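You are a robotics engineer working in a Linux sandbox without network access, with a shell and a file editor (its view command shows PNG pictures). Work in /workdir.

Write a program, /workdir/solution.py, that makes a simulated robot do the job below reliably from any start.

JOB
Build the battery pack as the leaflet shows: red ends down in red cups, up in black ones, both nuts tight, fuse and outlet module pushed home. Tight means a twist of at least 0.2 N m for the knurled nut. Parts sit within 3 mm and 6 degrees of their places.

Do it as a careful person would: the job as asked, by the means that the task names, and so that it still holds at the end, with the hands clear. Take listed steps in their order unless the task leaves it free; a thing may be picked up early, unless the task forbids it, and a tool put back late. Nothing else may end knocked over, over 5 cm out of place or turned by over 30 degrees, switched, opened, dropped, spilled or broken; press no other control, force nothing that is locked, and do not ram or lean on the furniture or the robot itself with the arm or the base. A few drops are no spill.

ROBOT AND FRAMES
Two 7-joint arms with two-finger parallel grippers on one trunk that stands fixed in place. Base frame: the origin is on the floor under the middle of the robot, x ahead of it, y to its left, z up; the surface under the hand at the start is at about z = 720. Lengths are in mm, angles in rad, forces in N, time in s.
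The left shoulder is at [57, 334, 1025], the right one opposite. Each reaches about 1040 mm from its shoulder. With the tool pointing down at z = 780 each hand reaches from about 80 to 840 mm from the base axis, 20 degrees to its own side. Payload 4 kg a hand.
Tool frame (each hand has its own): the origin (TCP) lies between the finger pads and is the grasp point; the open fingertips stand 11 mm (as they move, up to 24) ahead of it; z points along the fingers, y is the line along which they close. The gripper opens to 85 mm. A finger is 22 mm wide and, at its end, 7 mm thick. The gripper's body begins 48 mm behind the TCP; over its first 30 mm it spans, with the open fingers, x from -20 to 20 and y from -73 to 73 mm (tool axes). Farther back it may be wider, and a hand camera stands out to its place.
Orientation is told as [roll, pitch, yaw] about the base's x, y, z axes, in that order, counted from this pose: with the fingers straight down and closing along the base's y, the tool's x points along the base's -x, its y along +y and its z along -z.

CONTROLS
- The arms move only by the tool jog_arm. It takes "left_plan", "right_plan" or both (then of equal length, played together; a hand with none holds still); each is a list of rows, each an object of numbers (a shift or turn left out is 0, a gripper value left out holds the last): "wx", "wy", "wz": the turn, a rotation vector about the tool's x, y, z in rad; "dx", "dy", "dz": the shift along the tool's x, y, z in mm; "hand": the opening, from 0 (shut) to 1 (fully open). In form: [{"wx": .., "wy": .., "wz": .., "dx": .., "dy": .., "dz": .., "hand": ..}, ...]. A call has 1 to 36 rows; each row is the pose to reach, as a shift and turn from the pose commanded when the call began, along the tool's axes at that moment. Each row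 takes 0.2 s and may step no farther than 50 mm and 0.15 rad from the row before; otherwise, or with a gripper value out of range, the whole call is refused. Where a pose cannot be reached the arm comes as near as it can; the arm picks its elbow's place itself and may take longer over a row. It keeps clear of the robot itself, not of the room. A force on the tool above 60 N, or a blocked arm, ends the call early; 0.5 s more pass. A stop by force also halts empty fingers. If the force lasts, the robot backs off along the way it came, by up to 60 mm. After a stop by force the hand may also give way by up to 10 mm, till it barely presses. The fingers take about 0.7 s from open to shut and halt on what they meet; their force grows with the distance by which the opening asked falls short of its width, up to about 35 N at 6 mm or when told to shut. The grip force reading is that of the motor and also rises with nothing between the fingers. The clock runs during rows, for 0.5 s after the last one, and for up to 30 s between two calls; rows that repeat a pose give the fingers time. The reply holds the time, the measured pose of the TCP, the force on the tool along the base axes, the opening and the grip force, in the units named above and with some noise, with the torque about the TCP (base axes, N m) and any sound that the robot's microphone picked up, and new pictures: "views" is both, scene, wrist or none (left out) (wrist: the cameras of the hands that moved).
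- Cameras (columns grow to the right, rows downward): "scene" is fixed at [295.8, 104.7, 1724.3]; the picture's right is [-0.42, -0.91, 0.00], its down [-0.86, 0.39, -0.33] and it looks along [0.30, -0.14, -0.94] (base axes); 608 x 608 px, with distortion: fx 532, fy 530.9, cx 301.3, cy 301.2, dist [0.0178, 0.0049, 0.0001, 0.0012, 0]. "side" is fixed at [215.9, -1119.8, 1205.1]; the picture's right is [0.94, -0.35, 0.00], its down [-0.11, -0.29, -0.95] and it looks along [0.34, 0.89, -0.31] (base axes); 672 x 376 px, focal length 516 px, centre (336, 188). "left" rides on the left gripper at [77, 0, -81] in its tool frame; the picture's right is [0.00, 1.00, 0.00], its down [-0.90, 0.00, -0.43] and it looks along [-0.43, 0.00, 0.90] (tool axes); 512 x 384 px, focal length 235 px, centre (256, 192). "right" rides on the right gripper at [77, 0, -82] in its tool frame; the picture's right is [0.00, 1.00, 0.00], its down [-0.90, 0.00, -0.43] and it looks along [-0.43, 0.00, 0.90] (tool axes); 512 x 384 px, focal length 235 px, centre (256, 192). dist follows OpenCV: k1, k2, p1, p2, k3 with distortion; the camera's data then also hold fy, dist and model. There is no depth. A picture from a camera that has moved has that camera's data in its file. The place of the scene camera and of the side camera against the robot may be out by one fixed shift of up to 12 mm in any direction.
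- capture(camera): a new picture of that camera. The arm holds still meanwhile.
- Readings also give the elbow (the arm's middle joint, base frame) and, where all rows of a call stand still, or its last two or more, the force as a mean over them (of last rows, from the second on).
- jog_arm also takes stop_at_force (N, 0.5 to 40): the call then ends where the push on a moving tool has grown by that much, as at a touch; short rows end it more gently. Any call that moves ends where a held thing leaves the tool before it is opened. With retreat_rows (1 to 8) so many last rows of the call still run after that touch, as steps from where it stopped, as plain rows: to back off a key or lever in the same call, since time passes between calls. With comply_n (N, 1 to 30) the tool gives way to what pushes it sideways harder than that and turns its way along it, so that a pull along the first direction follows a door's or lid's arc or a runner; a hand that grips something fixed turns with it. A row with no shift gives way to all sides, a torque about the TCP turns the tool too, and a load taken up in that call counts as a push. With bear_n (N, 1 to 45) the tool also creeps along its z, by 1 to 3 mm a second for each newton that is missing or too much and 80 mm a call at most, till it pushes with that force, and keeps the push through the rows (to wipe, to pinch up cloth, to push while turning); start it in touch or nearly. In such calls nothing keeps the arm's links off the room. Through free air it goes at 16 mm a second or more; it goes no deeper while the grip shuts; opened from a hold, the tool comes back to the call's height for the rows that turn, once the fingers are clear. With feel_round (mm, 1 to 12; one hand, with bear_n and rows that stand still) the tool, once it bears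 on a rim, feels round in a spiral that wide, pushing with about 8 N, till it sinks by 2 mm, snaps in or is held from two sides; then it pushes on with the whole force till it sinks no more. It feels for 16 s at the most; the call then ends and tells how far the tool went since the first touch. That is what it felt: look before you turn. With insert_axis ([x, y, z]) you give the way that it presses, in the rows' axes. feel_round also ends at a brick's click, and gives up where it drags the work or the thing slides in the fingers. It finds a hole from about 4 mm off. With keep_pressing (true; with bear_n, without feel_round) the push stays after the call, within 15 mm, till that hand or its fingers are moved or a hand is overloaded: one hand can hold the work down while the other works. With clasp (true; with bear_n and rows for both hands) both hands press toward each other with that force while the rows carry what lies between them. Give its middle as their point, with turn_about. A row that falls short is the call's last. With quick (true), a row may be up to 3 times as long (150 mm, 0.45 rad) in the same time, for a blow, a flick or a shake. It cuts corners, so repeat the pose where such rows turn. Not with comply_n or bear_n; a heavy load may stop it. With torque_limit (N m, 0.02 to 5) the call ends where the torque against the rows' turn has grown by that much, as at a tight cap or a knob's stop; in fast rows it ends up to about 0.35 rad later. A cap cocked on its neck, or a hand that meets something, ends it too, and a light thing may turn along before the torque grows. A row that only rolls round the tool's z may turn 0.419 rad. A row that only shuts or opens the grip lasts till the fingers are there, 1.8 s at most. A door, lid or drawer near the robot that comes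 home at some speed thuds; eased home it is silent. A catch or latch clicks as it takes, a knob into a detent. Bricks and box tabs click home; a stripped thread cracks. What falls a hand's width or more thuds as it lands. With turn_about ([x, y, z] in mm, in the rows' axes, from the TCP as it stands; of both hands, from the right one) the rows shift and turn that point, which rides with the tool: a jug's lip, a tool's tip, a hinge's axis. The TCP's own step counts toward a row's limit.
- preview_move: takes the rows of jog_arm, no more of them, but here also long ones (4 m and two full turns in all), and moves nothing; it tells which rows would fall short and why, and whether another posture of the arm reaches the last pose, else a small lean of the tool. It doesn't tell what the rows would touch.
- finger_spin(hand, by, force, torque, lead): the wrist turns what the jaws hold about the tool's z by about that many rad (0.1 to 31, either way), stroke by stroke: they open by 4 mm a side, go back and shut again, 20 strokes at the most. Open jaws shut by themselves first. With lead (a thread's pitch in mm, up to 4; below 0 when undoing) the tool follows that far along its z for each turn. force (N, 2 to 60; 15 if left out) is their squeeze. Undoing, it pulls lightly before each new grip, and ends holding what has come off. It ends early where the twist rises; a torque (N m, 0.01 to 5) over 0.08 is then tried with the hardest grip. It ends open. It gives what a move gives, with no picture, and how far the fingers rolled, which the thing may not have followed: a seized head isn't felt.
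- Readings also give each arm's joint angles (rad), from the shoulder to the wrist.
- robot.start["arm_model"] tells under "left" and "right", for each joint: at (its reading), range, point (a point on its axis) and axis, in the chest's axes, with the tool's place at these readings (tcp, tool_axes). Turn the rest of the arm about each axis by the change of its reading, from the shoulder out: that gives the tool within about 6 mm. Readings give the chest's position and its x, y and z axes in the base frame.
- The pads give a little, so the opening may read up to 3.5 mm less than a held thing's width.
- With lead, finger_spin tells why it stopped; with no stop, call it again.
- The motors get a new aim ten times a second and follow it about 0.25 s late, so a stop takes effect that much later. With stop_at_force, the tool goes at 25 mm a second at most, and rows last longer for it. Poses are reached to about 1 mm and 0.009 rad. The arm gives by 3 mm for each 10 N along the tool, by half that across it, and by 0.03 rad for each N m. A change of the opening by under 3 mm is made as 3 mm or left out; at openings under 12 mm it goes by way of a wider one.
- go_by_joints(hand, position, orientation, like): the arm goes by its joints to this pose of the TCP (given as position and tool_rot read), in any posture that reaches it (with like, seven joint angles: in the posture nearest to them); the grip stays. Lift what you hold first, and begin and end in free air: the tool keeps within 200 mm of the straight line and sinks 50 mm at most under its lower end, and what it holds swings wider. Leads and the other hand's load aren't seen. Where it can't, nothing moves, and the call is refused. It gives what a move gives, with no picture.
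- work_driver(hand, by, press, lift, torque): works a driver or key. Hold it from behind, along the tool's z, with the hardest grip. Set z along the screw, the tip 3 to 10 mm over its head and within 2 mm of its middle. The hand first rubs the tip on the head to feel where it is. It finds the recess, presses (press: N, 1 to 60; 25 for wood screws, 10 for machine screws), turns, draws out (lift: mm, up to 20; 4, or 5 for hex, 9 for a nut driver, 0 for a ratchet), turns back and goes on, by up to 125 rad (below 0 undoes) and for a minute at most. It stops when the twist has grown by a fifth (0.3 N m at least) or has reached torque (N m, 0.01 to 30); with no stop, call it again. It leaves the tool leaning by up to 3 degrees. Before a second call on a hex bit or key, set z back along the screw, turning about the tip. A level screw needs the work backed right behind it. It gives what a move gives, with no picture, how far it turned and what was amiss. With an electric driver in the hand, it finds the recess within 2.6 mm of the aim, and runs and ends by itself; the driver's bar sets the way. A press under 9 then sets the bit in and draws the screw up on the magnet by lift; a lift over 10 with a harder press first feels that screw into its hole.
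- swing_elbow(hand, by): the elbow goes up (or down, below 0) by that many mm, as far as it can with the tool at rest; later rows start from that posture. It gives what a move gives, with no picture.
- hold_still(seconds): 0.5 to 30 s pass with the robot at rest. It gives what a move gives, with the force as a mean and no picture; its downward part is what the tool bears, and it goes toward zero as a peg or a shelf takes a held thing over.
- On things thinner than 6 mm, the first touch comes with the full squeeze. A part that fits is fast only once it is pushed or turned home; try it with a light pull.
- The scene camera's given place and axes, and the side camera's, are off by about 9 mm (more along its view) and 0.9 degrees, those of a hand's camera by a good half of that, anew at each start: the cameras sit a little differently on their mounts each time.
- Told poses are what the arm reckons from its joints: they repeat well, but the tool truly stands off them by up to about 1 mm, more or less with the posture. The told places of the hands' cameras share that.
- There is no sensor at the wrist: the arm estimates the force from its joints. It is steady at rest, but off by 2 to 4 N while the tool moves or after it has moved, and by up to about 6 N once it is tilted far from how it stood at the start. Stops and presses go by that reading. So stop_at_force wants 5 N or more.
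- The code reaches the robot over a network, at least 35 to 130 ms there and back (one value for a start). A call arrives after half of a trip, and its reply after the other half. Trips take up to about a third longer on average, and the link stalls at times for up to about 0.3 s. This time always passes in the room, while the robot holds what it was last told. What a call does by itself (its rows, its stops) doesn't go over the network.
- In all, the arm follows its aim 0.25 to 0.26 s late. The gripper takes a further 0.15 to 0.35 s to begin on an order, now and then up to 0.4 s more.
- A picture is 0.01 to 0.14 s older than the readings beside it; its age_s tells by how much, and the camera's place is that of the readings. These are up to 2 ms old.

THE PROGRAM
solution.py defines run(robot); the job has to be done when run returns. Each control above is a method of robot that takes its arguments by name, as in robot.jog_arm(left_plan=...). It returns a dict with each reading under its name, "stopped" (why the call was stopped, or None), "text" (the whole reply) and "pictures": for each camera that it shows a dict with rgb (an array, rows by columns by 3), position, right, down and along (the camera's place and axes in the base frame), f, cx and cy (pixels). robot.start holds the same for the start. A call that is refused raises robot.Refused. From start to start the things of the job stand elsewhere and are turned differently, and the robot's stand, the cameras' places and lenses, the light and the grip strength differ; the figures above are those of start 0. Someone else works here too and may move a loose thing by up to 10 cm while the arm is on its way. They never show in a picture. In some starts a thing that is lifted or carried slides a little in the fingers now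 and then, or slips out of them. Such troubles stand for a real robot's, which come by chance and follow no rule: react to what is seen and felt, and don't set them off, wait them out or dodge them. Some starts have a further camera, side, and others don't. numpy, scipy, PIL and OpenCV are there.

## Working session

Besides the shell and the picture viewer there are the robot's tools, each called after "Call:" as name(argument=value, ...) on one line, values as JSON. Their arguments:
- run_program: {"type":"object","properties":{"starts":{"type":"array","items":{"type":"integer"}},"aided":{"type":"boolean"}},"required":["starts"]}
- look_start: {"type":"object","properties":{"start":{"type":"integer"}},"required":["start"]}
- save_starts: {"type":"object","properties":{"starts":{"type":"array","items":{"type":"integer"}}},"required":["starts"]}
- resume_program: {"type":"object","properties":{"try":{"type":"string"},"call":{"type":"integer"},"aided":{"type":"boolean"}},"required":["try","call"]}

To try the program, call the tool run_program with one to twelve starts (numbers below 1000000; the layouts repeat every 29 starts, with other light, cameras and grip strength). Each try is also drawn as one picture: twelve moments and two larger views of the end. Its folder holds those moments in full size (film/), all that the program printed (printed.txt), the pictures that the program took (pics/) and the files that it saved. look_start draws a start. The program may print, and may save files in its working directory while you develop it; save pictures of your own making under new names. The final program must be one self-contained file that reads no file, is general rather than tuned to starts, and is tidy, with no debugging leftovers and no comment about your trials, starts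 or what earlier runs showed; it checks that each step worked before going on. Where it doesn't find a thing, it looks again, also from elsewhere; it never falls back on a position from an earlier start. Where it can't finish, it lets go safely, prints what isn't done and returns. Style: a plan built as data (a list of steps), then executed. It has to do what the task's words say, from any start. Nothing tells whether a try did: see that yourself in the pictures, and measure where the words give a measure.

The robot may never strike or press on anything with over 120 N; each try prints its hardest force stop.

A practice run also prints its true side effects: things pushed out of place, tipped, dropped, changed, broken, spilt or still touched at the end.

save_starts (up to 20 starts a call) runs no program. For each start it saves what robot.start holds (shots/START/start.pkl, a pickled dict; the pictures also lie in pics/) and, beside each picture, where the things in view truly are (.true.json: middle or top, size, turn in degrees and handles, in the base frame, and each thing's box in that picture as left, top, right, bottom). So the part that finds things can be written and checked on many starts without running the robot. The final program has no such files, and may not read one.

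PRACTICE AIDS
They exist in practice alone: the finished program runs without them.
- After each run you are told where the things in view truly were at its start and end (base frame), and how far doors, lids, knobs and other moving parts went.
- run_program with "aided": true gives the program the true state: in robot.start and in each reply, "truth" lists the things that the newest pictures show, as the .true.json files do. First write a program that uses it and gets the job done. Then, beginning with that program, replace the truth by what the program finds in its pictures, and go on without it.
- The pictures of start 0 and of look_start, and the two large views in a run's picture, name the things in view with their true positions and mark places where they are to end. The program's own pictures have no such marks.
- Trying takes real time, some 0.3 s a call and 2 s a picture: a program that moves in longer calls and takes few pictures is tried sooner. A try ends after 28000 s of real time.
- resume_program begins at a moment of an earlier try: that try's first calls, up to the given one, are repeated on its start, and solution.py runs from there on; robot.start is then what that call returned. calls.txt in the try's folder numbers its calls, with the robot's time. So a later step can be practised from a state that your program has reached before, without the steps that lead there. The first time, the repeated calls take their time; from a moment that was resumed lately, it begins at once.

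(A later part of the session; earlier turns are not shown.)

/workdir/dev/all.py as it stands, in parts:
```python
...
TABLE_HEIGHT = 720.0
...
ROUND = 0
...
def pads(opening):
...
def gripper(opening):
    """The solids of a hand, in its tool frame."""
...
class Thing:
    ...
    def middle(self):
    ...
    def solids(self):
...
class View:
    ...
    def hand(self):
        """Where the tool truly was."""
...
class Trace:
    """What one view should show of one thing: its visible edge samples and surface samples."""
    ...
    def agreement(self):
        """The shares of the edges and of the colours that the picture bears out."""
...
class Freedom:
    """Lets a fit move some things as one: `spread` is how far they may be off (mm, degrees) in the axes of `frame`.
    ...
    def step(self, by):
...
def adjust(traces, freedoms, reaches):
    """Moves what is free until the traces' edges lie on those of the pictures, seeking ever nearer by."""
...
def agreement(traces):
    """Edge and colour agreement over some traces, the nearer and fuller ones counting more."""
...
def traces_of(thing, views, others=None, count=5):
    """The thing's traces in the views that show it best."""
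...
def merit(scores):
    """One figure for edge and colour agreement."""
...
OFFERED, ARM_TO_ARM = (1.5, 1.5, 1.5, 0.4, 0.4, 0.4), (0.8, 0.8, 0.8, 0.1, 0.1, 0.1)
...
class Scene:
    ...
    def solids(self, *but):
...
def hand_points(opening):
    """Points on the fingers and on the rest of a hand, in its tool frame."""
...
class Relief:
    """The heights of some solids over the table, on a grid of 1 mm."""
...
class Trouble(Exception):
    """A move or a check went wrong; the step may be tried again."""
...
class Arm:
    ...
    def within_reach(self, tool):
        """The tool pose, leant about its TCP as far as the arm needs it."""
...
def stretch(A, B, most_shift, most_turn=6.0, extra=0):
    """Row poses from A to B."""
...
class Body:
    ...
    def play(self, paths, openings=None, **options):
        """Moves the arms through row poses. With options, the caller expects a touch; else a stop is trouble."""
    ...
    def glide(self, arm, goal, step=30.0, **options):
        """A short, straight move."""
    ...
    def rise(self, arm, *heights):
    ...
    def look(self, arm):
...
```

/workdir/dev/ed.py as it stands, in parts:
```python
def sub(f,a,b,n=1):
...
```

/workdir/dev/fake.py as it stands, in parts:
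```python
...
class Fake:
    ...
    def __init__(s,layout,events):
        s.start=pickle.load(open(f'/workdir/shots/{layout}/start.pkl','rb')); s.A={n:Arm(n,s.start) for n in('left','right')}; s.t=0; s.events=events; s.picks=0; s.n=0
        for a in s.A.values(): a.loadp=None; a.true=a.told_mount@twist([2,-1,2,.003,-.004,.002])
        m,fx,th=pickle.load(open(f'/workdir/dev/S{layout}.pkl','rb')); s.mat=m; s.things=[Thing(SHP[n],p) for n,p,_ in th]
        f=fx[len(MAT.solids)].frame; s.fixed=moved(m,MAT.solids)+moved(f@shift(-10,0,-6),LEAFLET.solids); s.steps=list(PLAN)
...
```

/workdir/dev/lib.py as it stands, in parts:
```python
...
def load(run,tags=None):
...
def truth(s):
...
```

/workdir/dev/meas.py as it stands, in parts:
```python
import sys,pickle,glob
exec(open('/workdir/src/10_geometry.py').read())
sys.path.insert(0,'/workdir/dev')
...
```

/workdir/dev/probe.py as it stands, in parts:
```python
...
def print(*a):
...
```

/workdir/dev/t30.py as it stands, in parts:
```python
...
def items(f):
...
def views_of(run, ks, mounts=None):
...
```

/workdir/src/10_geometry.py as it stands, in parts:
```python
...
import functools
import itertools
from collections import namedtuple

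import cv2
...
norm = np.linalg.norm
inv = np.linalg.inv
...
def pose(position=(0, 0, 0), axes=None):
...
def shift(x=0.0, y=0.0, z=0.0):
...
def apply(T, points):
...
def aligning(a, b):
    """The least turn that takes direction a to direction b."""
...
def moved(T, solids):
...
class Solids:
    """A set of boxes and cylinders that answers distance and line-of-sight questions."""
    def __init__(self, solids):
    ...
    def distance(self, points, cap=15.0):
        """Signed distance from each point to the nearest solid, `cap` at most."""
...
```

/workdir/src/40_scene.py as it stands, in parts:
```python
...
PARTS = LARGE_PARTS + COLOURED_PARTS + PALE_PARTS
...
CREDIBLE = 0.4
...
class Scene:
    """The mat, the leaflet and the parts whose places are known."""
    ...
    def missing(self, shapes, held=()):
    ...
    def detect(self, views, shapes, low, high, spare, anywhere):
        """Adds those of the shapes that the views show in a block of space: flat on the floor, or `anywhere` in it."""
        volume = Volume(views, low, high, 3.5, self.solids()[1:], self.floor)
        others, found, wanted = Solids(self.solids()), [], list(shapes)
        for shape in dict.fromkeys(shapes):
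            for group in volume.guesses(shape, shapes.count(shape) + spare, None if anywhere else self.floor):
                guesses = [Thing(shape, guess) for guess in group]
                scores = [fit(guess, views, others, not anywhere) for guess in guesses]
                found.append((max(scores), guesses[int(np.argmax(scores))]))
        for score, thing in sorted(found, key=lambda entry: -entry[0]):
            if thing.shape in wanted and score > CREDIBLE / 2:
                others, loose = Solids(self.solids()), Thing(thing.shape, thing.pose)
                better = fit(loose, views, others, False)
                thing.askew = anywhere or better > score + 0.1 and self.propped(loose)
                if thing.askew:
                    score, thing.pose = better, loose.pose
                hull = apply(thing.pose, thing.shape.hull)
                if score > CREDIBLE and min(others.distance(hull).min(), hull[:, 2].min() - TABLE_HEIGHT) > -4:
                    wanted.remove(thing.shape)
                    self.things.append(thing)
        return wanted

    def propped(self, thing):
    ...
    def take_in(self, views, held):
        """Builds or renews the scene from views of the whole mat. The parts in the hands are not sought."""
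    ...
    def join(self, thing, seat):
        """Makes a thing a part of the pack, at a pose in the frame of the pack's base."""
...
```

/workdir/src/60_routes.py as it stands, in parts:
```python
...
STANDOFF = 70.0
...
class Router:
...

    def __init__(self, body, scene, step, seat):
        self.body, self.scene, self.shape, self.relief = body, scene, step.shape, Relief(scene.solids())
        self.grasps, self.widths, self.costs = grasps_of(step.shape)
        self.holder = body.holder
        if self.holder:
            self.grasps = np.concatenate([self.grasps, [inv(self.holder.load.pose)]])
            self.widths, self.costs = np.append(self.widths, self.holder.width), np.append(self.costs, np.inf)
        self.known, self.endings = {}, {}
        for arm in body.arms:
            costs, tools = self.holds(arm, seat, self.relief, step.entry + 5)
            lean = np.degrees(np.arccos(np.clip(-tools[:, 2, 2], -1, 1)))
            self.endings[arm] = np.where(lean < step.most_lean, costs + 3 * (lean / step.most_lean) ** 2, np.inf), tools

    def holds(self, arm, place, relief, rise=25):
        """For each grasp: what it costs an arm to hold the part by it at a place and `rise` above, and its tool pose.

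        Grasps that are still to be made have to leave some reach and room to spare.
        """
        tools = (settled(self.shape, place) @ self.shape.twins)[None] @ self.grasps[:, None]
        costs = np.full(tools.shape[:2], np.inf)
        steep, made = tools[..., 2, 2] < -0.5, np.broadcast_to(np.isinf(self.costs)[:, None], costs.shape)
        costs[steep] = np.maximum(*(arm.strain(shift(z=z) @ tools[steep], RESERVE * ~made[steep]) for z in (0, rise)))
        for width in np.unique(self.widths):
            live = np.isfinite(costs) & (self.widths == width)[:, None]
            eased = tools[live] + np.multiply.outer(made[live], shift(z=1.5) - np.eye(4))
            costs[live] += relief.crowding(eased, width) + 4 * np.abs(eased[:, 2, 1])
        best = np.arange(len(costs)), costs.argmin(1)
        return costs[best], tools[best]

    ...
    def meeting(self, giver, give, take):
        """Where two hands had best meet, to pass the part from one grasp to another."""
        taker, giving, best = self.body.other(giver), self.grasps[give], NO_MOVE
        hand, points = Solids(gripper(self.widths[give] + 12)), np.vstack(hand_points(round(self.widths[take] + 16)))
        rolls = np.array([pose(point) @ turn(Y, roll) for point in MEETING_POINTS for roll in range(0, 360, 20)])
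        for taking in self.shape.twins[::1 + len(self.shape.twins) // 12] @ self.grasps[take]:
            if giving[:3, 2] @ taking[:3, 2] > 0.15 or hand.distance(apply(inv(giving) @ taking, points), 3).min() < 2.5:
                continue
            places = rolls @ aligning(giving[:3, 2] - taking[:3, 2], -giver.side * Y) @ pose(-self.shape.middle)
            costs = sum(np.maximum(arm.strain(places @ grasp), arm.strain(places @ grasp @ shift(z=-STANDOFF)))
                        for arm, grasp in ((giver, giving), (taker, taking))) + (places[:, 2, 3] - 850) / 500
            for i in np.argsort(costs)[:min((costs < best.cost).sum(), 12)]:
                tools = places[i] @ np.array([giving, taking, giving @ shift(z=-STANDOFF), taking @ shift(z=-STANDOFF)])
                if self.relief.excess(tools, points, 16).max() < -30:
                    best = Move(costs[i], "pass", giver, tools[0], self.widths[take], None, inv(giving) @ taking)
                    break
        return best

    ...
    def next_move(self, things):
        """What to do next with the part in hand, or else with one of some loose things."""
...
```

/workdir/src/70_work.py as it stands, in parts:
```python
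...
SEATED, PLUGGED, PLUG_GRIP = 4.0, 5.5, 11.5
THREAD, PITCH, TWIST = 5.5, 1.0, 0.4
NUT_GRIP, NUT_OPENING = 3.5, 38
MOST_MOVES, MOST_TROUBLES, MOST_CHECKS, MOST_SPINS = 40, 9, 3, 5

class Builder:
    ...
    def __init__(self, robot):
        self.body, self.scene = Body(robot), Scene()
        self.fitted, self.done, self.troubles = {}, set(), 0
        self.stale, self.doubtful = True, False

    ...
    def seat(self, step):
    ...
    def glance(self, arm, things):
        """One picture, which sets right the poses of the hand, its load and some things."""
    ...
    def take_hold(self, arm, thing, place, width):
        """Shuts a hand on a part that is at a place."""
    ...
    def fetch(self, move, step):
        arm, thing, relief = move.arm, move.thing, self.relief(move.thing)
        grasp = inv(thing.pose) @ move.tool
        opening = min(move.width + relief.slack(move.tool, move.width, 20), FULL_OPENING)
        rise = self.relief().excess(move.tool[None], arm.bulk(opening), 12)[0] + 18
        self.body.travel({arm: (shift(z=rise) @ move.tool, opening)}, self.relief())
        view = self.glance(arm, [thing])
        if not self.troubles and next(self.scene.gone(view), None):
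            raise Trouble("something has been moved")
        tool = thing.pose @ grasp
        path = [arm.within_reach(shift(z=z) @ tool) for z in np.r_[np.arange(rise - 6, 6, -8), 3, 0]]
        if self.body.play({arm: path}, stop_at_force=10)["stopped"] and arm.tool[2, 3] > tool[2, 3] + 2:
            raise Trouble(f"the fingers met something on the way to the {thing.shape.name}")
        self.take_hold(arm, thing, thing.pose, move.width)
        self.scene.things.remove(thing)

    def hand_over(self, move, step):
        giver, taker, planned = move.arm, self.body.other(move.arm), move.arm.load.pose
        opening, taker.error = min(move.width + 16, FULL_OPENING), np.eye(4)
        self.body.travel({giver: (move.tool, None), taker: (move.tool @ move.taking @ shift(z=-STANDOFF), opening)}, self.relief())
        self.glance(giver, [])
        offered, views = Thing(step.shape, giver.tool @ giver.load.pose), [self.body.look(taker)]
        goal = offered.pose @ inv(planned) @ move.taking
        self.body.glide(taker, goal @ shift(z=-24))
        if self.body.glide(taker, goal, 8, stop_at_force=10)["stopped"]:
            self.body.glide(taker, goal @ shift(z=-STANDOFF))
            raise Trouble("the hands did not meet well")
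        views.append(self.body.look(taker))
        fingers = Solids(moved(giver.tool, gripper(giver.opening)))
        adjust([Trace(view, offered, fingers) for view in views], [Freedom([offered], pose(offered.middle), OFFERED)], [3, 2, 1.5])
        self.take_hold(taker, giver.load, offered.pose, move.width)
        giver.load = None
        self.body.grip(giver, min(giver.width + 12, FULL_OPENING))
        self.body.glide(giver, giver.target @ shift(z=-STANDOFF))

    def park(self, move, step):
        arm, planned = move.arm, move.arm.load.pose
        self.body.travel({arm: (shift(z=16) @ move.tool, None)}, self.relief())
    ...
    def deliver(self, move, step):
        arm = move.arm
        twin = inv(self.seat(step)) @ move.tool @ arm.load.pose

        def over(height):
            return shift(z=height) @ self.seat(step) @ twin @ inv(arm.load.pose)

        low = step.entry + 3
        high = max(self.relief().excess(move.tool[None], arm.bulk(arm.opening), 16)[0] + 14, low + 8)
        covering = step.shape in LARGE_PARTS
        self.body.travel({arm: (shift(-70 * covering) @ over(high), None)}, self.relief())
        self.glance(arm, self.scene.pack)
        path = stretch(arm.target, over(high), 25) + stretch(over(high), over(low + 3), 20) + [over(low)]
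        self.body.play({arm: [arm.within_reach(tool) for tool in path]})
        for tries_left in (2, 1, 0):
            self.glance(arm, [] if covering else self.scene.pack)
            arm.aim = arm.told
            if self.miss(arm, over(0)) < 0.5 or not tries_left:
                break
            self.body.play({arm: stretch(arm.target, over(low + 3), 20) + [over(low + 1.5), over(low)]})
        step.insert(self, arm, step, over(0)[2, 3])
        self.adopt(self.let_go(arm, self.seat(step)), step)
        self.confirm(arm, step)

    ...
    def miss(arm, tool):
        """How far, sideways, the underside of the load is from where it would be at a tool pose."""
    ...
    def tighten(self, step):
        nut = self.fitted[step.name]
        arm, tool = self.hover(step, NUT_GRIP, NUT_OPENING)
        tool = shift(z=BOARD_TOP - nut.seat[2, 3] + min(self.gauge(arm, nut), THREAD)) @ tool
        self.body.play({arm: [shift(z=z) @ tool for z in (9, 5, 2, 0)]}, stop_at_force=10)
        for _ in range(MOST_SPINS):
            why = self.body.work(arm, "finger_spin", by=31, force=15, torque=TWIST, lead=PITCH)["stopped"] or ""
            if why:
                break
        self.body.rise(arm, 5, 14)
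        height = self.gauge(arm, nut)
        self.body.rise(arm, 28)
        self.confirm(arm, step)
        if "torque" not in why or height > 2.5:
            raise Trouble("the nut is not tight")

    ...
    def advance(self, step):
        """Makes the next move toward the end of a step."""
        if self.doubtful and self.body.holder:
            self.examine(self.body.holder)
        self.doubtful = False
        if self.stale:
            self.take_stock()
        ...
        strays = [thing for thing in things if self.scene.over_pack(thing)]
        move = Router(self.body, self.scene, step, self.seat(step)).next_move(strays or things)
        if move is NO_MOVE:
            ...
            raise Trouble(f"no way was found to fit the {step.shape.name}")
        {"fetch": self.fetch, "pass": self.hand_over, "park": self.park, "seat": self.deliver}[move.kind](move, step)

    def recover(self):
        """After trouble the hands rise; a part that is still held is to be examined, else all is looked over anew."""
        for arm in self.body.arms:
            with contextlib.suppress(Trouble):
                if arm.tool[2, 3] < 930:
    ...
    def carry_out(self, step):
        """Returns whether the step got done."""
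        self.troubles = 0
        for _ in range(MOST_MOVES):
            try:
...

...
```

```bash
cd /workdir; cat dev/ed.py; cat > /tmp/e.py <<'E'
import sys; sys.path.insert(0,'/workdir/dev')
from ed import *
W='70_work.py'; R='60_routes.py'
sub(W,"THREAD, PITCH, TWIST = 5.5, 1.0, 0.4","THREAD, PITCH, TWIST, TIGHT = 5.5, 1.0, 0.33, 0.26")
sub(W,"MOST_MOVES, MOST_TROUBLES, MOST_CHECKS, MOST_SPINS = 40, 9, 3, 5","MOST_MOVES, MOST_TROUBLES, MOST_CHECKS, MOST_SPINS = 40, 9, 3, 7\nAIMS = (0.5, 0.5, 0.6, 0.8, np.inf)")
sub(W,"""            if why:
                break
        self.body.rise(arm, 5, 14)""","""            if why:
                break
            self.body.play({arm: [shift(z=arm.tool[2, 3] - tool[2, 3]) @ tool]})
        self.body.rise(arm, 5, 14)""")
sub(W,"""        if "torque" not in why or height > 2.5:
""","""        slipping = re.search(r"at about ([\\d.]+) N m", why)
        if height > 2.5 or not (float(slipping[1]) >= TIGHT if slipping else "torque" in why):
""")
sub('10_geometry.py',"import itertools\n","import itertools\nimport re\n")
sub(W,"""        for tries_left in (2, 1, 0):
            self.glance(arm, [] if covering else self.scene.pack)
            arm.aim = arm.told
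            if self.miss(arm, over(0)) < 0.5 or not tries_left:
""","""        for near_enough in AIMS:
            self.glance(arm, [] if covering else self.scene.pack)
            arm.aim = arm.told
            if self.miss(arm, over(0)) < near_enough:
""")
sub(W,"""        grasp = inv(thing.pose) @ move.tool
""","""        planned = thing.pose
""")
sub(W,"""        tool = thing.pose @ grasp
        path = [arm.within_reach(shift(z=z) @ tool) for z in np.r_[np.arange(rise - 6, 6, -8), 3, 0]]
""","""        if thing.shape.fold == ROUND:
            thing.pose = pose(thing.pose[:3, 3]) @ aligning(planned[:3, 2], thing.pose[:3, 2]) @ pose(axes=planned[:3, :3])
        tool = thing.pose @ inv(planned) @ move.tool
        path = stretch(arm.target, shift(z=rise - 6) @ tool, 10) + [shift(z=z) @ tool for z in (*np.arange(rise - 14, 6, -8), 3, 0)]
        path = [arm.within_reach(tool) for tool in path]
""")
sub(W,"""        if self.body.glide(taker, goal, 8, stop_at_force=10)["stopped"]:
            self.body.glide(taker, goal @ shift(z=-STANDOFF))
            raise Trouble("the hands did not meet well")
        views.append(self.body.look(taker))
        fingers = Solids(moved(giver.tool, gripper(giver.opening)))
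        adjust([Trace(view, offered, fingers) for view in views], [Freedom([offered], pose(offered.middle), OFFERED)], [3, 2, 1.5])
        self.take_hold(taker, giver.load, offered.pose, move.width)
        giver.load = None
""","""        try:
            if self.body.glide(taker, goal, 8, stop_at_force=10)["stopped"]:
                raise Trouble("the hands did not meet well")
            views.append(self.body.look(taker))
            fingers = Solids(moved(giver.tool, gripper(giver.opening)))
            traces = [Trace(view, offered, fingers) for view in views]
            adjust(traces, [Freedom([offered], pose(offered.middle), OFFERED)], [3, 2, 1.5])
            self.take_hold(taker, giver.load, offered.pose, move.width)
        except Trouble:
            self.body.glide(taker, goal @ shift(z=-STANDOFF))
            raise
        giver.load = None
""")
sub(W,"""        self.fitted, self.done, self.troubles = {}, set(), 0
""","""        self.fitted, self.done, self.troubles, self.failures = {}, set(), 0, []
""")
sub(W,"""self.seat(step)).next_move(strays or things)""","""self.seat(step), self.failures).next_move(strays or things)""")
sub(W,"""        {"fetch": self.fetch, "pass": self.hand_over, "park": self.park, "seat": self.deliver}[move.kind](move, step)
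""","""        try:
            {"fetch": self.fetch, "pass": self.hand_over, "park": self.park, "seat": self.deliver}[move.kind](move, step)
        except Trouble:
            self.failures.append((move.arm, move.taking if move.kind == "pass" else move.tool))
            raise
""")
sub(W,"""        self.troubles = 0
        for""","""        self.troubles, self.failures = 0, []
        for""")
sub(R,"""    def __init__(self, body, scene, step, seat):
        self.body, self.scene, self.shape, self.relief = body, scene, step.shape, Relief(scene.solids())
""","""    def __init__(self, body, scene, step, seat, failures):
        self.body, self.scene, self.shape, self.relief = body, scene, step.shape, Relief(scene.solids())
        self.failures = failures
""")
sub(R,"""    def holds(self, arm, place, relief, rise=25):""","""    def dread(self, arm, poses):
        \"\"\"What each pose costs for being much like those in which moves of that arm have failed.\"\"\"
        count = sum((norm(poses[..., :3, 3] - failed[:3, 3], axis=-1) < 20) & ((poses * failed)[..., :3, :3].sum((-1, -2)) > 2.7)
                    for which, failed in self.failures if which is arm)
        return count ** 2 / 2

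    def holds(self, arm, place, relief, rise=25):""")
sub(R,"""        best = np.arange(len(costs)), costs.argmin(1)
""","""        costs += self.dread(arm, tools)
        best = np.arange(len(costs)), costs.argmin(1)
""")
sub(R,"""        hand, points = Solids(gripper(self.widths[give] + 12)), np.vstack(hand_points(round(self.widths[take] + 16)))
""","""        hand = Solids(gripper(self.widths[give] + 12) + pads(self.widths[give]))
        points = np.vstack([*hand_points(round(self.widths[take] + 16)), hand_points(round(self.widths[take]))[0]])
""")
sub(R,"""            if giving[:3, 2] @ taking[:3, 2] > 0.15 or hand.distance(apply(inv(giving) @ taking, points), 3).min() < 2.5:
                continue
""","""            relative = inv(giving) @ taking
            if relative[2, 2] > 0.15 or self.dread(giver, relative) > 1 or hand.distance(apply(relative, points), 3).min() < 2.5:
                continue
""")
sub(R,"""self.widths[take], None, inv(giving) @ taking)""","""self.widths[take], None, relative)""")
E
python /tmp/e.py; ls dev/t*.py | tr '\n' ' '; grep -l "Router" dev/t*.py
```

```text
def sub(f,a,b,n=1):
    p=f if f.startswith('/') else '/workdir/src/'+f; s=open(p).read(); assert s.count(a)>=1,(f,a); assert n!=1 or s.count(a)==1,(f,a,s.count(a)); open(p,'w').write(s.replace(a,b))
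def span(f,a,b,new):
    p=f if f.startswith('/') else '/workdir/src/'+f; s=open(p).read(); i=s.index(a); j=s.index(b,i) if b else len(s); open(p,'w').write(s[:i]+new+s[j:])
dev/t1.py dev/t10.py dev/t11.py dev/t12.py dev/t13.py dev/t14.py dev/t15.py dev/t16.py dev/t17.py dev/t18.py dev/t19.py dev/t2.py dev/t20.py dev/t21.py dev/t22.py dev/t23.py dev/t24.py dev/t3.py dev/t30.py dev/t31.py dev/t32.py dev/t33.py dev/t34.py dev/t35.py dev/t36.py dev/t37.py dev/t4.py dev/t5.py dev/t6.py dev/t7.py dev/t8.py dev/t9.py dev/t15.py
```

```bash
cd /workdir; cat dev/t15.py; cat dev/t33.py; cat dev/t37.py | head -20; ls shots | tr '\n' ' '
```

```text
from mock import *
for s in (1,17):
    S=cached(s); r=R(); r.start=pickle.load(open(f'/workdir/shots/{s}/start.pkl','rb')); body=Body(r)
    t=S.one(FUSE); step=PLAN[-2]; ro=Router(body,S,step,S.one(BOARD).pose@step.offset); a=body.arms[1]
    print(S.mat.pose[:3].round(2), [f.frame[:3,3] for f in S.fixtures[12:14]])
    for sk in [(0,0),(0, 20), (0, -20), (13, 0), (13, 20), (13, -20),(-13,0)]:
        _,_,c,tools=ro.pick(a,t,*sk); i=c.argmin(); print(sk,np.isfinite(c).sum(),c[i],tools[i][:3,2],tools[i][:3,3],ro.widths[i], ro.laying(a,c)[1].cost)
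from t30 import *
import cProfile,pstats
for s in eval(sys.argv[1]):
    V=views_of('013_start%d'%s,range(1,13)) if s>=0 else load('006_start%d'%(-s%100))[0]; t=time.process_time(); t1=time.time(); S=Scene(); m0=resource.getrusage(0).ru_maxrss//1024
    if len(sys.argv)>2: pr=cProfile.Profile(); pr.enable()
    S.take_in(V,[])
    if len(sys.argv)>2: pr.disable(); pstats.Stats(pr).sort_stats('cumtime').print_stats(28)
    t=time.process_time()-t; t1=time.time()-t1
    sc={}
    for th in S.things: a=agreement(traces_of(th,V,Solids(S.solids(th)),4)); sc.setdefault(th.shape.name,[]).append((merit(a),*a))
    print(s,'cpu %.0f wall %.0f'%(t,t1),'MB',m0,resource.getrusage(0).ru_maxrss//1024,[x.name for x in S.missing(PARTS)],' '.join('%s %.2f'%(k[:4],min(v)[0])+('(%.2f,%.2f)'%min(v)[1:] if min(v)[0]<.56 else '') for k,v in sorted(sc.items())),flush=True)
from lib import *
for s in range(29):
    T=truth(s); h=[t for t in T if t['name']=='cell holder'][0]['centre']; my=h[1]-130
    out=[]
    for t in T:
        c=np.array(t['centre']); 
        d=min(norm(c[:2]-[660+x,my+y]) for x,y in (RINGS if 'cell'==t['name'][-4:] else [(-75,285),(-75,345)] if 'sleeve' in t['name'] else [(999,999)]))
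        if d<12 or (t['tilt'] not in (0,90,180)) or c[0]>835 or c[0]<500 or (t['tilt'] and 'cell' not in t['name']): out.append('%s%s t%s%s'%(t['name'].split()[-1],c.astype(int),t['tilt'],' IN' if d<12 else ''))
    print(s,h[1],len(T),' '.join(out))
0 1 10 11 12 13 14 15 16 17 18 19 2 20 21 22 23 24 25 26 27 28 29 3 30 31 32 33 34 35 36 37 38 39 4 5 6 7 8 9 
```

```bash
cd /workdir; cat dev/mock.py; python dev/build.py -; (timeout 550 python dev/fake.py 17 > /tmp/f17.txt 2>&1 &) ; timeout 550 python dev/fake.py 1 slide3 drop12 > /tmp/f1.txt 2>&1; sleep 5; tail -n 8 /tmp/f17.txt /tmp/f1.txt
```

```text
from lib import *
SH={s.name:s for s in PARTS}
def scene_of(s):
    S=Scene(); V,M=load('006_start%d'%s); S.take_in(V); return S
import os
def cached(s):
    f='S%d.pkl'%s
    if not os.path.exists(f):
        S=scene_of(s); pickle.dump((S.mat.pose,S.fixtures,[(t.shape.name,t.pose,t.askew) for t in S.things]),open(f,'wb'))
    m,fx,th=pickle.load(open(f,'rb')); S=Scene(); S.mat=Thing(MAT,m); S.fixtures=fx
    for n,p,a in th: t=Thing(SH[n],p); t.askew=a; S.things.append(t)
    S.pack=[S.one(BASE)]; return S
class R: pass
def mock(s,S,verbose=False,only=None):
    r=R(); r.start=pickle.load(open(f'/workdir/shots/{s}/start.pkl','rb')); body=Body(r); out=[]; tt=0; n=0
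    for step in PLAN:
        if only and not any(o in step.name for o in only):
            t=next(t for t in S.things if t.shape is step.shape and t not in S.pack); t.pose=S.one(step.host).pose@step.offset; S.pack.append(t); continue
        seq=''
        for k in range(8):
            seat=S.one(step.host).pose@step.offset
            t0=time.time(); mv=Router(body,S,step,seat).next_move([t for t in S.things if t.shape is step.shape and t not in S.pack]); dt=time.time()-t0; tt+=dt; n+=1
            if mv is NO_MOVE: seq+=' FAIL'; break
            a=mv.arm; tilt=angle(mv.tool[:3,2],-Z)
            seq+=' %s%s'%(a.name[0].upper(),{'fetch':'f','pass':'>','park':'p','seat':'s'}[mv.kind])+('%.0f'%tilt if tilt>1 and mv.kind!='pass' else '')+('(%.1f)'%mv.cost if k==0 else '')+('[%.0fs]'%dt if dt>4 else '')
            if verbose: print(step.name,mv.kind,a.name,mv.tool[:3,3].round(),mv.tool[:3,2],mv.width,'%.2f %.1fs'%(mv.cost,dt))
            if mv.kind=='fetch': t=mv.thing; S.things.remove(t); t.pose=squared(t.shape,inv(mv.tool)@t.pose,mv.width); a.load=t; a.width=mv.width
            elif mv.kind=='pass': b=body.other(a); t=a.load; a.load=None; t.pose=inv(mv.taking)@t.pose; b.load=t; b.width=mv.width
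            else:
                t=a.load; a.load=None; t.pose=mv.tool@t.pose; S.things.append(t)
                if mv.kind=='seat': S.pack.append(t); t.pose=seat; break
        if 'FAIL' in seq or k==7:
            t=next((a.load for a in body.arms if a.load),None) or next(t for t in S.things if t.shape is step.shape and t not in S.pack)
            seq+=' at %s'%t.pose[:3].round(2).tolist()
            for a in body.arms: a.load=None
            t.pose=seat; S.pack.append(t)
            if t not in S.things: S.things.append(t)
        out.append(step.name[:6]+':'+seq)
    print(s,'base y %.0f'%S.one(BASE).middle[1],'moves',n,'time %.0f'%tt,' | '.join(out),flush=True)
if __name__=='__main__':
    for s in eval(sys.argv[1]): mock(s,cached(s),'v' in sys.argv,[a for a in sys.argv[2:] if a!='v'])
==> /tmp/f17.txt <==
END t524 calls 426
real 176 [0.1, 0.1, 0.1, 0.3, 0.2, 0.1, 0.2, 0.1, 0.2, 0.1, 0.3, 0.1, 0.1, 0.3, 0.3, 5.1, 5.9, 0.2, 0.1]

==> /tmp/f1.txt <==
cell 5, red end up: the cell may have slid in the fingers
cell 7, red end down: no way was found to fit the cell
cell 7, red end down: no way was found to fit the cell
cell 8, red end down: the cell is not where it was
FAKE: drop
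cell 8, red end down: the part slipped out of the fingers
END t634 calls 565
real 223 [0.1, 0.1, 0.2, 0.3, 0.1, 0.0, 0.2, 0.0, 0.2, 0.5, 0.3, 0.3, 0.3, 0.2, 0.3, 5.1, 5.9, 0.8, 0.5]
```

```bash
cd /workdir; grep -n "STEP\|MOVE\|!!\|STOCK" /tmp/fake1/log.txt | sed -n '/cell 5/,/sleeve 1/p' | cut -c1-330; grep "STEP\|MOVE\|!!\|STOCK" /tmp/fake17/log.txt | sed -n '/STEP fuse/,$p' | cut -c1-200;  grep "STEP\|MOVE\|!!\|STOCK" /tmp/fake1/log.txt | sed -n '/STEP fuse/,$p' | cut -c1-200
```

```text
52:STEP cell 5, red end up t41 call 53
53: MOVE fetch left cost 1.7 [809.8 111.5 804.5] z [ 0.36 -0.1  -0.93] y [-0.26 -0.97 -0.  ] 18.0 1.0s
58: MOVE seat left cost 0.3 [736.1 -97.2 814.2] z [ 0.19 -0.32 -0.93] y [-0.87 -0.5   0.  ] None 0.0s
61:!! cell 5, red end up: the cell may have slid in the fingers
65: MOVE seat left cost 1.4 [733.9 -97.4 817.6] z [ 0.2  -0.2  -0.96] y [-0.71 -0.71 -0.  ] None 0.0s
80:STEP cell 6, red end up t59 call 75
81: MOVE fetch left cost 1.5 [765.  280.1 802.2] z [ 0.28 -0.   -0.96] y [-0. -1.  0.] 18.0 0.9s
86: MOVE seat left cost 0.7 [ 699.8 -101.7  811.9] z [ 0.24 -0.14 -0.96] y [-0.5  -0.87  0.  ] None 0.0s
101:STEP cell 3, red end down t73 call 89
102: MOVE fetch left cost 2.8 [540.4 287.1 802.8] z [-0.  0. -1.] y [-0. -1.  0.] 18.0 0.8s
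107: MOVE pass left cost 2.7 [588.8  38.2 902.4] z [ 0.03 -1.   -0.06] y [0.9  0.   0.44] 18.0 0.0s
116: MOVE seat right cost 0.2 [738.9 -78.9 812.1] z [ 0.04  0.14 -0.99] y [ 0.97 -0.26  0.  ] None 0.0s
131:STEP cell 4, red end down t96 call 113
132: MOVE fetch left cost 4.6 [820.2 269.3 802.5] z [ 0.21 -0.   -0.98] y [-0. -1. -0.] 18.0 0.5s
137: MOVE pass left cost 3.9 [520.3  38.1 899.1] z [ 0.03 -0.99 -0.1 ] y [0.96 0.   0.28] 18.0 0.0s
146: MOVE seat right cost 1.8 [703.  -75.9 812.3] z [ 0.  0. -1.] y [ 0.87 -0.5  -0.  ] None 0.0s
161:STEP cell 7, red end down t118 call 137
162:!! cell 7, red end down: no way was found to fit the cell
171:STOCK missing [] hold[551  40 752] boar[ 671 -349  752] blue[ 755 -286  737] red [ 613 -193  737] fuse[ 855 -378  728]/90 blac[ 763 -375  737] cell[823  64 764] cell[823  64 765] nut[ 551 -180  740] slee[643 240 760] slee[677 164 760] nut[ 532 -314  740] outl[ 893 -311  735]/180
172:!! cell 7, red end down: no way was found to fit the cell
180:STOCK missing [] hold[551  40 752] boar[ 671 -350  752] blue[ 755 -286  737] red [ 613 -193  737] fuse[ 855 -378  728]/90 blac[ 763 -375  737] cell[823  64 764] cell[823  64 765] nut[ 551 -180  740] slee[643 240 760] slee[677 164 760] nut[ 532 -314  740] outl[ 893 -311  735]/180
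181: MOVE fetch left cost 5.7 [809.6  67.4 791.9] z [ 0.68 -0.18 -0.71] y [0.26 0.97 0.  ] 18.0 0.3s
186: MOVE pass left cost 2.5 [587.4  30.2 900.4] z [ 0.37 -0.93  0.07] y [ 0.27  0.04 -0.96] 18.0 0.1s
197: MOVE seat right cost 0.6 [ 738.8 -128.9  812.4] z [ 0.   -0.07 -1.  ] y [-1. -0. -0.] None 0.0s
212:STEP cell 8, red end down t184 call 214
213: MOVE fetch left cost 4.9 [815.3  66.  797.6] z [ 0.36 -0.1  -0.93] y [-0.26 -0.97 -0.  ] 18.0 0.2s
216:!! cell 8, red end down: the cell is not where it was
225:STOCK missing [] hold[551  40 752] boar[ 671 -349  752] blue[ 755 -286  737] red [ 613 -193  737] fuse[ 855 -378  728]/90 blac[ 763 -375  737] nut[ 551 -180  740] slee[643 240 760] slee[677 164 760] nut[ 532 -314  740] outl[ 893 -311  735]/180 cell[500 267 764]
226: MOVE fetch left cost 3.9 [499.5 266.8 802.8] z [-0.  0. -1.] y [-0.26 -0.97 -0.  ] 18.0 0.4s
231: MOVE pass left cost 3.9 [520.   38.3 900. ] z [ 0. -1.  0.] y [0.91 0.   0.42] 18.0 0.0s
240: MOVE seat right cost 1.8 [ 702.7 -130.1  812.3] z [ 0. -0. -1.] y [-0.87 -0.5  -0.  ] None 0.0s
243:!! cell 8, red end down: the part slipped out of the fingers
252:STOCK missing [] hold[551  40 752] boar[ 671 -350  752] blue[ 755 -286  737] red [ 613 -193  737] fuse[ 855 -378  728]/90 blac[ 763 -375  737] nut[ 551 -180  740] slee[643 240 760] slee[677 164 760] nut[ 532 -314  740] outl[ 893 -311  735]/180 cell[ 640 -160  741]/90
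253: MOVE fetch right cost 6.3 [ 650.9 -152.9  758.7] z [-0. -0. -1.] y [ 0.55 -0.84  0.  ] 18.0 1.0s
258: MOVE pass right cost 6.0 [ 587.2 -121.8  899. ] z [ 0.49  0.77 -0.41] y [-0.75  0.13 -0.65] 18.0 1.0s
267: MOVE park left cost 5.2 [ 519.6 -104.7  804.3] z [ 0.07 -0.26 -0.96] y [-0.97 -0.26  0.  ] None 1.1s
277: MOVE fetch right cost 1.9 [ 521.  -109.8  802.8] z [-0. -0. -1.] y [ 0.5  -0.87  0.  ] 18.0 0.5s
282: MOVE seat right cost 1.9 [ 702.8 -130.4  812.5] z [ 0.  0. -1.] y [0.87 0.5  0.  ] None 0.0s
297:STEP sleeve 1 t274 call 323
STEP fuse t457 call 365
 MOVE fetch right cost 12.2 [ 849.7 -422.2  748.2] z [ 0.27 -0.05 -0.96] y [-0.18 -0.98 -0.  ] 30.5 12.3s
 MOVE park right cost 8.4 [ 519.9 -111.5  760.2] z [ 0.11  0.25 -0.96] y [ 0.92 -0.38  0.  ] None 12.1s
 MOVE fetch right cost 5.3 [ 495.1 -100.   758.6] z [ 0.65 -0.27 -0.71] y [0.38 0.93 0.  ] 21.2 1.0s
 MOVE seat right cost 1.1 [701.9 -63.3 866.7] z [ 0.71 -0.   -0.71] y [-0. -1.  0.] None 0.0s
STEP outlet module t497 call 401
 MOVE fetch right cost 0.5 [ 527.6 -423.5  767.2] z [ 0. -0. -1.] y [-0.54 -0.84  0.  ] 29.5 0.3s
 MOVE seat right cost 0.3 [ 720.8 -108.1  860.2] z [ 0. -0. -1.] y [ 1. -0.  0.] None 0.0s
STEP fuse t544 call 480
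 MOVE fetch right cost 13.1 [ 849.3 -381.7  748.8] z [ 0.31  0.21 -0.93] y [ 0.57 -0.82 -0.  ] 21.2 11.5s
 MOVE park right cost 8.0 [594.4 -92.6 760.8] z [ 0.35  0.14 -0.93] y [ 0.38 -0.92  0.  ] None 11.7s
 MOVE fetch right cost 5.0 [ 575.8 -100.5  758.6] z [ 0.65  0.27 -0.71] y [ 0.38 -0.92 -0.  ] 21.2 0.6s
 MOVE seat right cost 0.9 [702.4 -62.8 866.7] z [ 0.71 -0.   -0.71] y [0. 1. 0.] None 0.0s
STEP outlet module t583 call 516
 MOVE fetch right cost 10.0 [ 879.1 -303.   747.7] z [ 0.44 -0.25 -0.87] y [-0.49 -0.87 -0.  ] 29.5 15.2s
 MOVE park right cost 6.7 [ 506.7 -115.8  759.7] z [ 0.46  0.19 -0.87] y [ 0.38 -0.92  0.  ] None 10.5s
 MOVE fetch left cost 3.7 [ 520.9 -109.2  756.9] z [ 0.01 -0.03 -1.  ] y [-0.92 -0.39  0.  ] 35.7 0.7s
 MOVE pass left cost 2.6 [589.7 110.2 900.2] z [ 0.01 -1.   -0.01] y [0.66 0.   0.75] 29.5 0.1s
 MOVE seat right cost 0.3 [ 721.3 -108.4  859.8] z [ 0.    0.01 -1.  ] y [ 1. -0. -0.] None 0.0s
```

```bash
cd /workdir; cat > /tmp/e.py <<'E'
import sys; sys.path.insert(0,'/workdir/dev')
from ed import *
S='40_scene.py'
sub(S,"""                hull = apply(thing.pose, thing.shape.hull)
                if score > CREDIBLE and min(others.distance(hull).min(), hull[:, 2].min() - TABLE_HEIGHT) > -4:
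                    wanted.remove(thing.shape)
                    self.things.append(thing)
        return wanted
""","""                if score > CREDIBLE and self.has_room(thing):
                    wanted.remove(thing.shape)
                    self.things.append(thing)
        return wanted

    def has_room(self, thing):
        \"\"\"Whether a thing keeps out of the table and the known things, but for what may plug into the pack.\"\"\"
        hull = apply(thing.pose, thing.shape.hull)
        return min(Solids(self.solids(*self.pack[1:])).distance(hull).min(), hull[:, 2].min() - TABLE_HEIGHT,
                   Solids(self.solids()).distance(thing.middle[None])[0]) > -4
""")
E
python /tmp/e.py; cd dev; cat > t33.py <<'E'
from t30 import *
def check(s,S):
    T=truth(s%29); bad=[]
    for t in T:
        d=min(norm(th.middle[:2]-t['centre'][:2]) for th in S.things)
        if d>4 and not any(w in t['name'] for w in ('mat','leaflet','stand')): bad.append((t['name'],np.round(t['centre']).tolist(),round(d)))
    return bad
def run_of(s):
    import os
    for r in sorted(glob.glob('/workdir/runs/*_start%d'%s))[::-1]:
        if os.path.exists(r+'/views.pkl') and r.split('/')[-1][:3] not in ('011','012','014') and int(r.split('/')[-1][:3])>=13: return r.split('/')[-1]
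if __name__=='__main__':
  for s in eval(sys.argv[1]):
    V=views_of(run_of(s),range(1,13)) if s>=0 else load('006_start%d'%(-s%100))[0]; t=time.process_time(); S=Scene(); L=abs(s)%100%29 if s<0 else s%29
    S.take_in(V,[])
    t=time.process_time()-t
    sc={}
    for th in S.things: a=agreement(traces_of(th,V,Solids(S.solids(th)),4)); sc.setdefault(th.shape.name,[]).append((merit(a),*a))
    print(s,'cpu %.0f'%t,[x.name for x in S.missing(PARTS)],check(L,S),' '.join('%s %.2f'%(k[:4],min(v)[0])+('(%.2f,%.2f)'%min(v)[1:] if min(v)[0]<.56 else '') for k,v in sorted(sc.items())),flush=True)
    if not S.missing(PARTS): pickle.dump((S.mat.pose,S.fixtures,[(t.shape.name,t.pose,t.askew) for t in S.things]),open('S%d.pkl'%L,'wb'))
E
export OMP_NUM_THREADS=1 OPENBLAS_NUM_THREADS=1; (timeout 560 python t33.py 1,2,4,5,6,7,10,11,12,13,17,21 > /tmp/a.txt 2>&1 &); timeout 560 python t33.py -100,-1,-2,-3,-4,-8,-9,-13,-14,-16,-17,-21 > /tmp/b.txt 2>&1; sleep 20; cat /tmp/a.txt /tmp/b.txt
```

```text
1 cpu 24 [] [] base 0.66 blac 0.80 blue 0.90 boar 0.75 cell 0.58 fuse 0.69 hold 0.71 nut 0.78 outl 0.66 red  0.89 slee 0.83
2 cpu 22 [] [] base 0.64 blac 0.80 blue 0.90 boar 0.77 cell 0.62 fuse 0.66 hold 0.68 nut 0.81 outl 0.67 red  0.83 slee 0.73
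4 cpu 35 [] [] base 0.66 blac 0.82 blue 0.58 boar 0.75 cell 0.54(0.64,0.73) fuse 0.71 hold 0.72 nut 0.80 outl 0.76 red  0.92 slee 0.75
5 cpu 26 [] [] base 0.65 blac 0.81 blue 0.88 boar 0.76 cell 0.61 fuse 0.62 hold 0.69 nut 0.76 outl 0.85 red  0.86 slee 0.69
6 cpu 23 [] [] base 0.68 blac 0.89 blue 0.89 boar 0.80 cell 0.62 fuse 0.71 hold 0.72 nut 0.84 outl 0.87 red  0.93 slee 0.72
7 cpu 22 [] [] base 0.67 blac 0.79 blue 0.91 boar 0.74 cell 0.65 fuse 0.68 hold 0.73 nut 0.81 outl 0.92 red  0.88 slee 0.85
10 cpu 25 [] [] base 0.63 blac 0.72 blue 0.88 boar 0.69 cell 0.58 fuse 0.60 hold 0.73 nut 0.84 outl 0.80 red  0.84 slee 0.83
11 cpu 24 [] [] base 0.68 blac 0.80 blue 0.89 boar 0.79 cell 0.67 fuse 0.68 hold 0.73 nut 0.87 outl 0.92 red  0.88 slee 0.72
12 cpu 22 [] [] base 0.67 blac 0.77 blue 0.87 boar 0.73 cell 0.57 fuse 0.62 hold 0.70 nut 0.75 outl 0.90 red  0.88 slee 0.79
13 cpu 24 [] [] base 0.65 blac 0.89 blue 0.87 boar 0.75 cell 0.56 fuse 0.61 hold 0.70 nut 0.83 outl 0.88 red  0.85 slee 0.82
17 cpu 24 [] [] base 0.64 blac 0.78 blue 0.87 boar 0.69 cell 0.65 fuse 0.72 hold 0.74 nut 0.75 outl 0.87 red  0.85 slee 0.70
21 cpu 24 [] [] base 0.67 blac 0.88 blue 0.86 boar 0.75 cell 0.62 fuse 0.65 hold 0.75 nut 0.75 outl 0.88 red  0.88 slee 0.85
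-100 cpu 24 [] [] base 0.65 blac 0.85 blue 0.83 boar 0.69 cell 0.59 fuse 0.55(0.65,0.73) hold 0.74 nut 0.71 outl 0.81 red  0.84 slee 0.78
-1 cpu 22 [] [] base 0.66 blac 0.82 blue 0.88 boar 0.74 cell 0.61 fuse 0.70 hold 0.74 nut 0.77 outl 0.71 red  0.91 slee 0.80
-2 cpu 24 [] [] base 0.63 blac 0.85 blue 0.91 boar 0.74 cell 0.60 fuse 0.64 hold 0.70 nut 0.67 outl 0.66 red  0.87 slee 0.71
-3 cpu 23 [] [] base 0.68 blac 0.87 blue 0.87 boar 0.73 cell 0.60 fuse 0.63 hold 0.72 nut 0.61 outl 0.83 red  0.86 slee 0.78
-4 cpu 27 [] [] base 0.68 blac 0.86 blue 0.63 boar 0.75 cell 0.57 fuse 0.68 hold 0.74 nut 0.79 outl 0.80 red  0.89 slee 0.71
-8 cpu 23 [] [] base 0.67 blac 0.86 blue 0.84 boar 0.74 cell 0.42(0.58,0.54) fuse 0.66 hold 0.60 nut 0.78 outl 0.87 red  0.84 slee 0.75
-9 cpu 21 [] [] base 0.68 blac 0.87 blue 0.89 boar 0.74 cell 0.53(0.67,0.65) fuse 0.69 hold 0.73 nut 0.81 outl 0.85 red  0.91 slee 0.68
-13 cpu 24 [] [] base 0.63 blac 0.88 blue 0.87 boar 0.76 cell 0.56 fuse 0.61 hold 0.70 nut 0.65 outl 0.88 red  0.85 slee 0.78
-14 cpu 24 [] [] base 0.67 blac 0.87 blue 0.88 boar 0.74 cell 0.60 fuse 0.58 hold 0.70 nut 0.75 outl 0.82 red  0.87 slee 0.76
-16 cpu 23 [] [] base 0.70 blac 0.89 blue 0.85 boar 0.78 cell 0.60 fuse 0.73 hold 0.71 nut 0.83 outl 0.86 red  0.90 slee 0.68
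-17 cpu 23 [] [] base 0.64 blac 0.82 blue 0.90 boar 0.71 cell 0.67 fuse 0.75 hold 0.73 nut 0.72 outl 0.87 red  0.83 slee 0.70
-21 cpu 23 [] [] base 0.68 blac 0.90 blue 0.90 boar 0.76 cell 0.58 fuse 0.69 hold 0.76 nut 0.64 outl 0.83 red  0.91 slee 0.78
```

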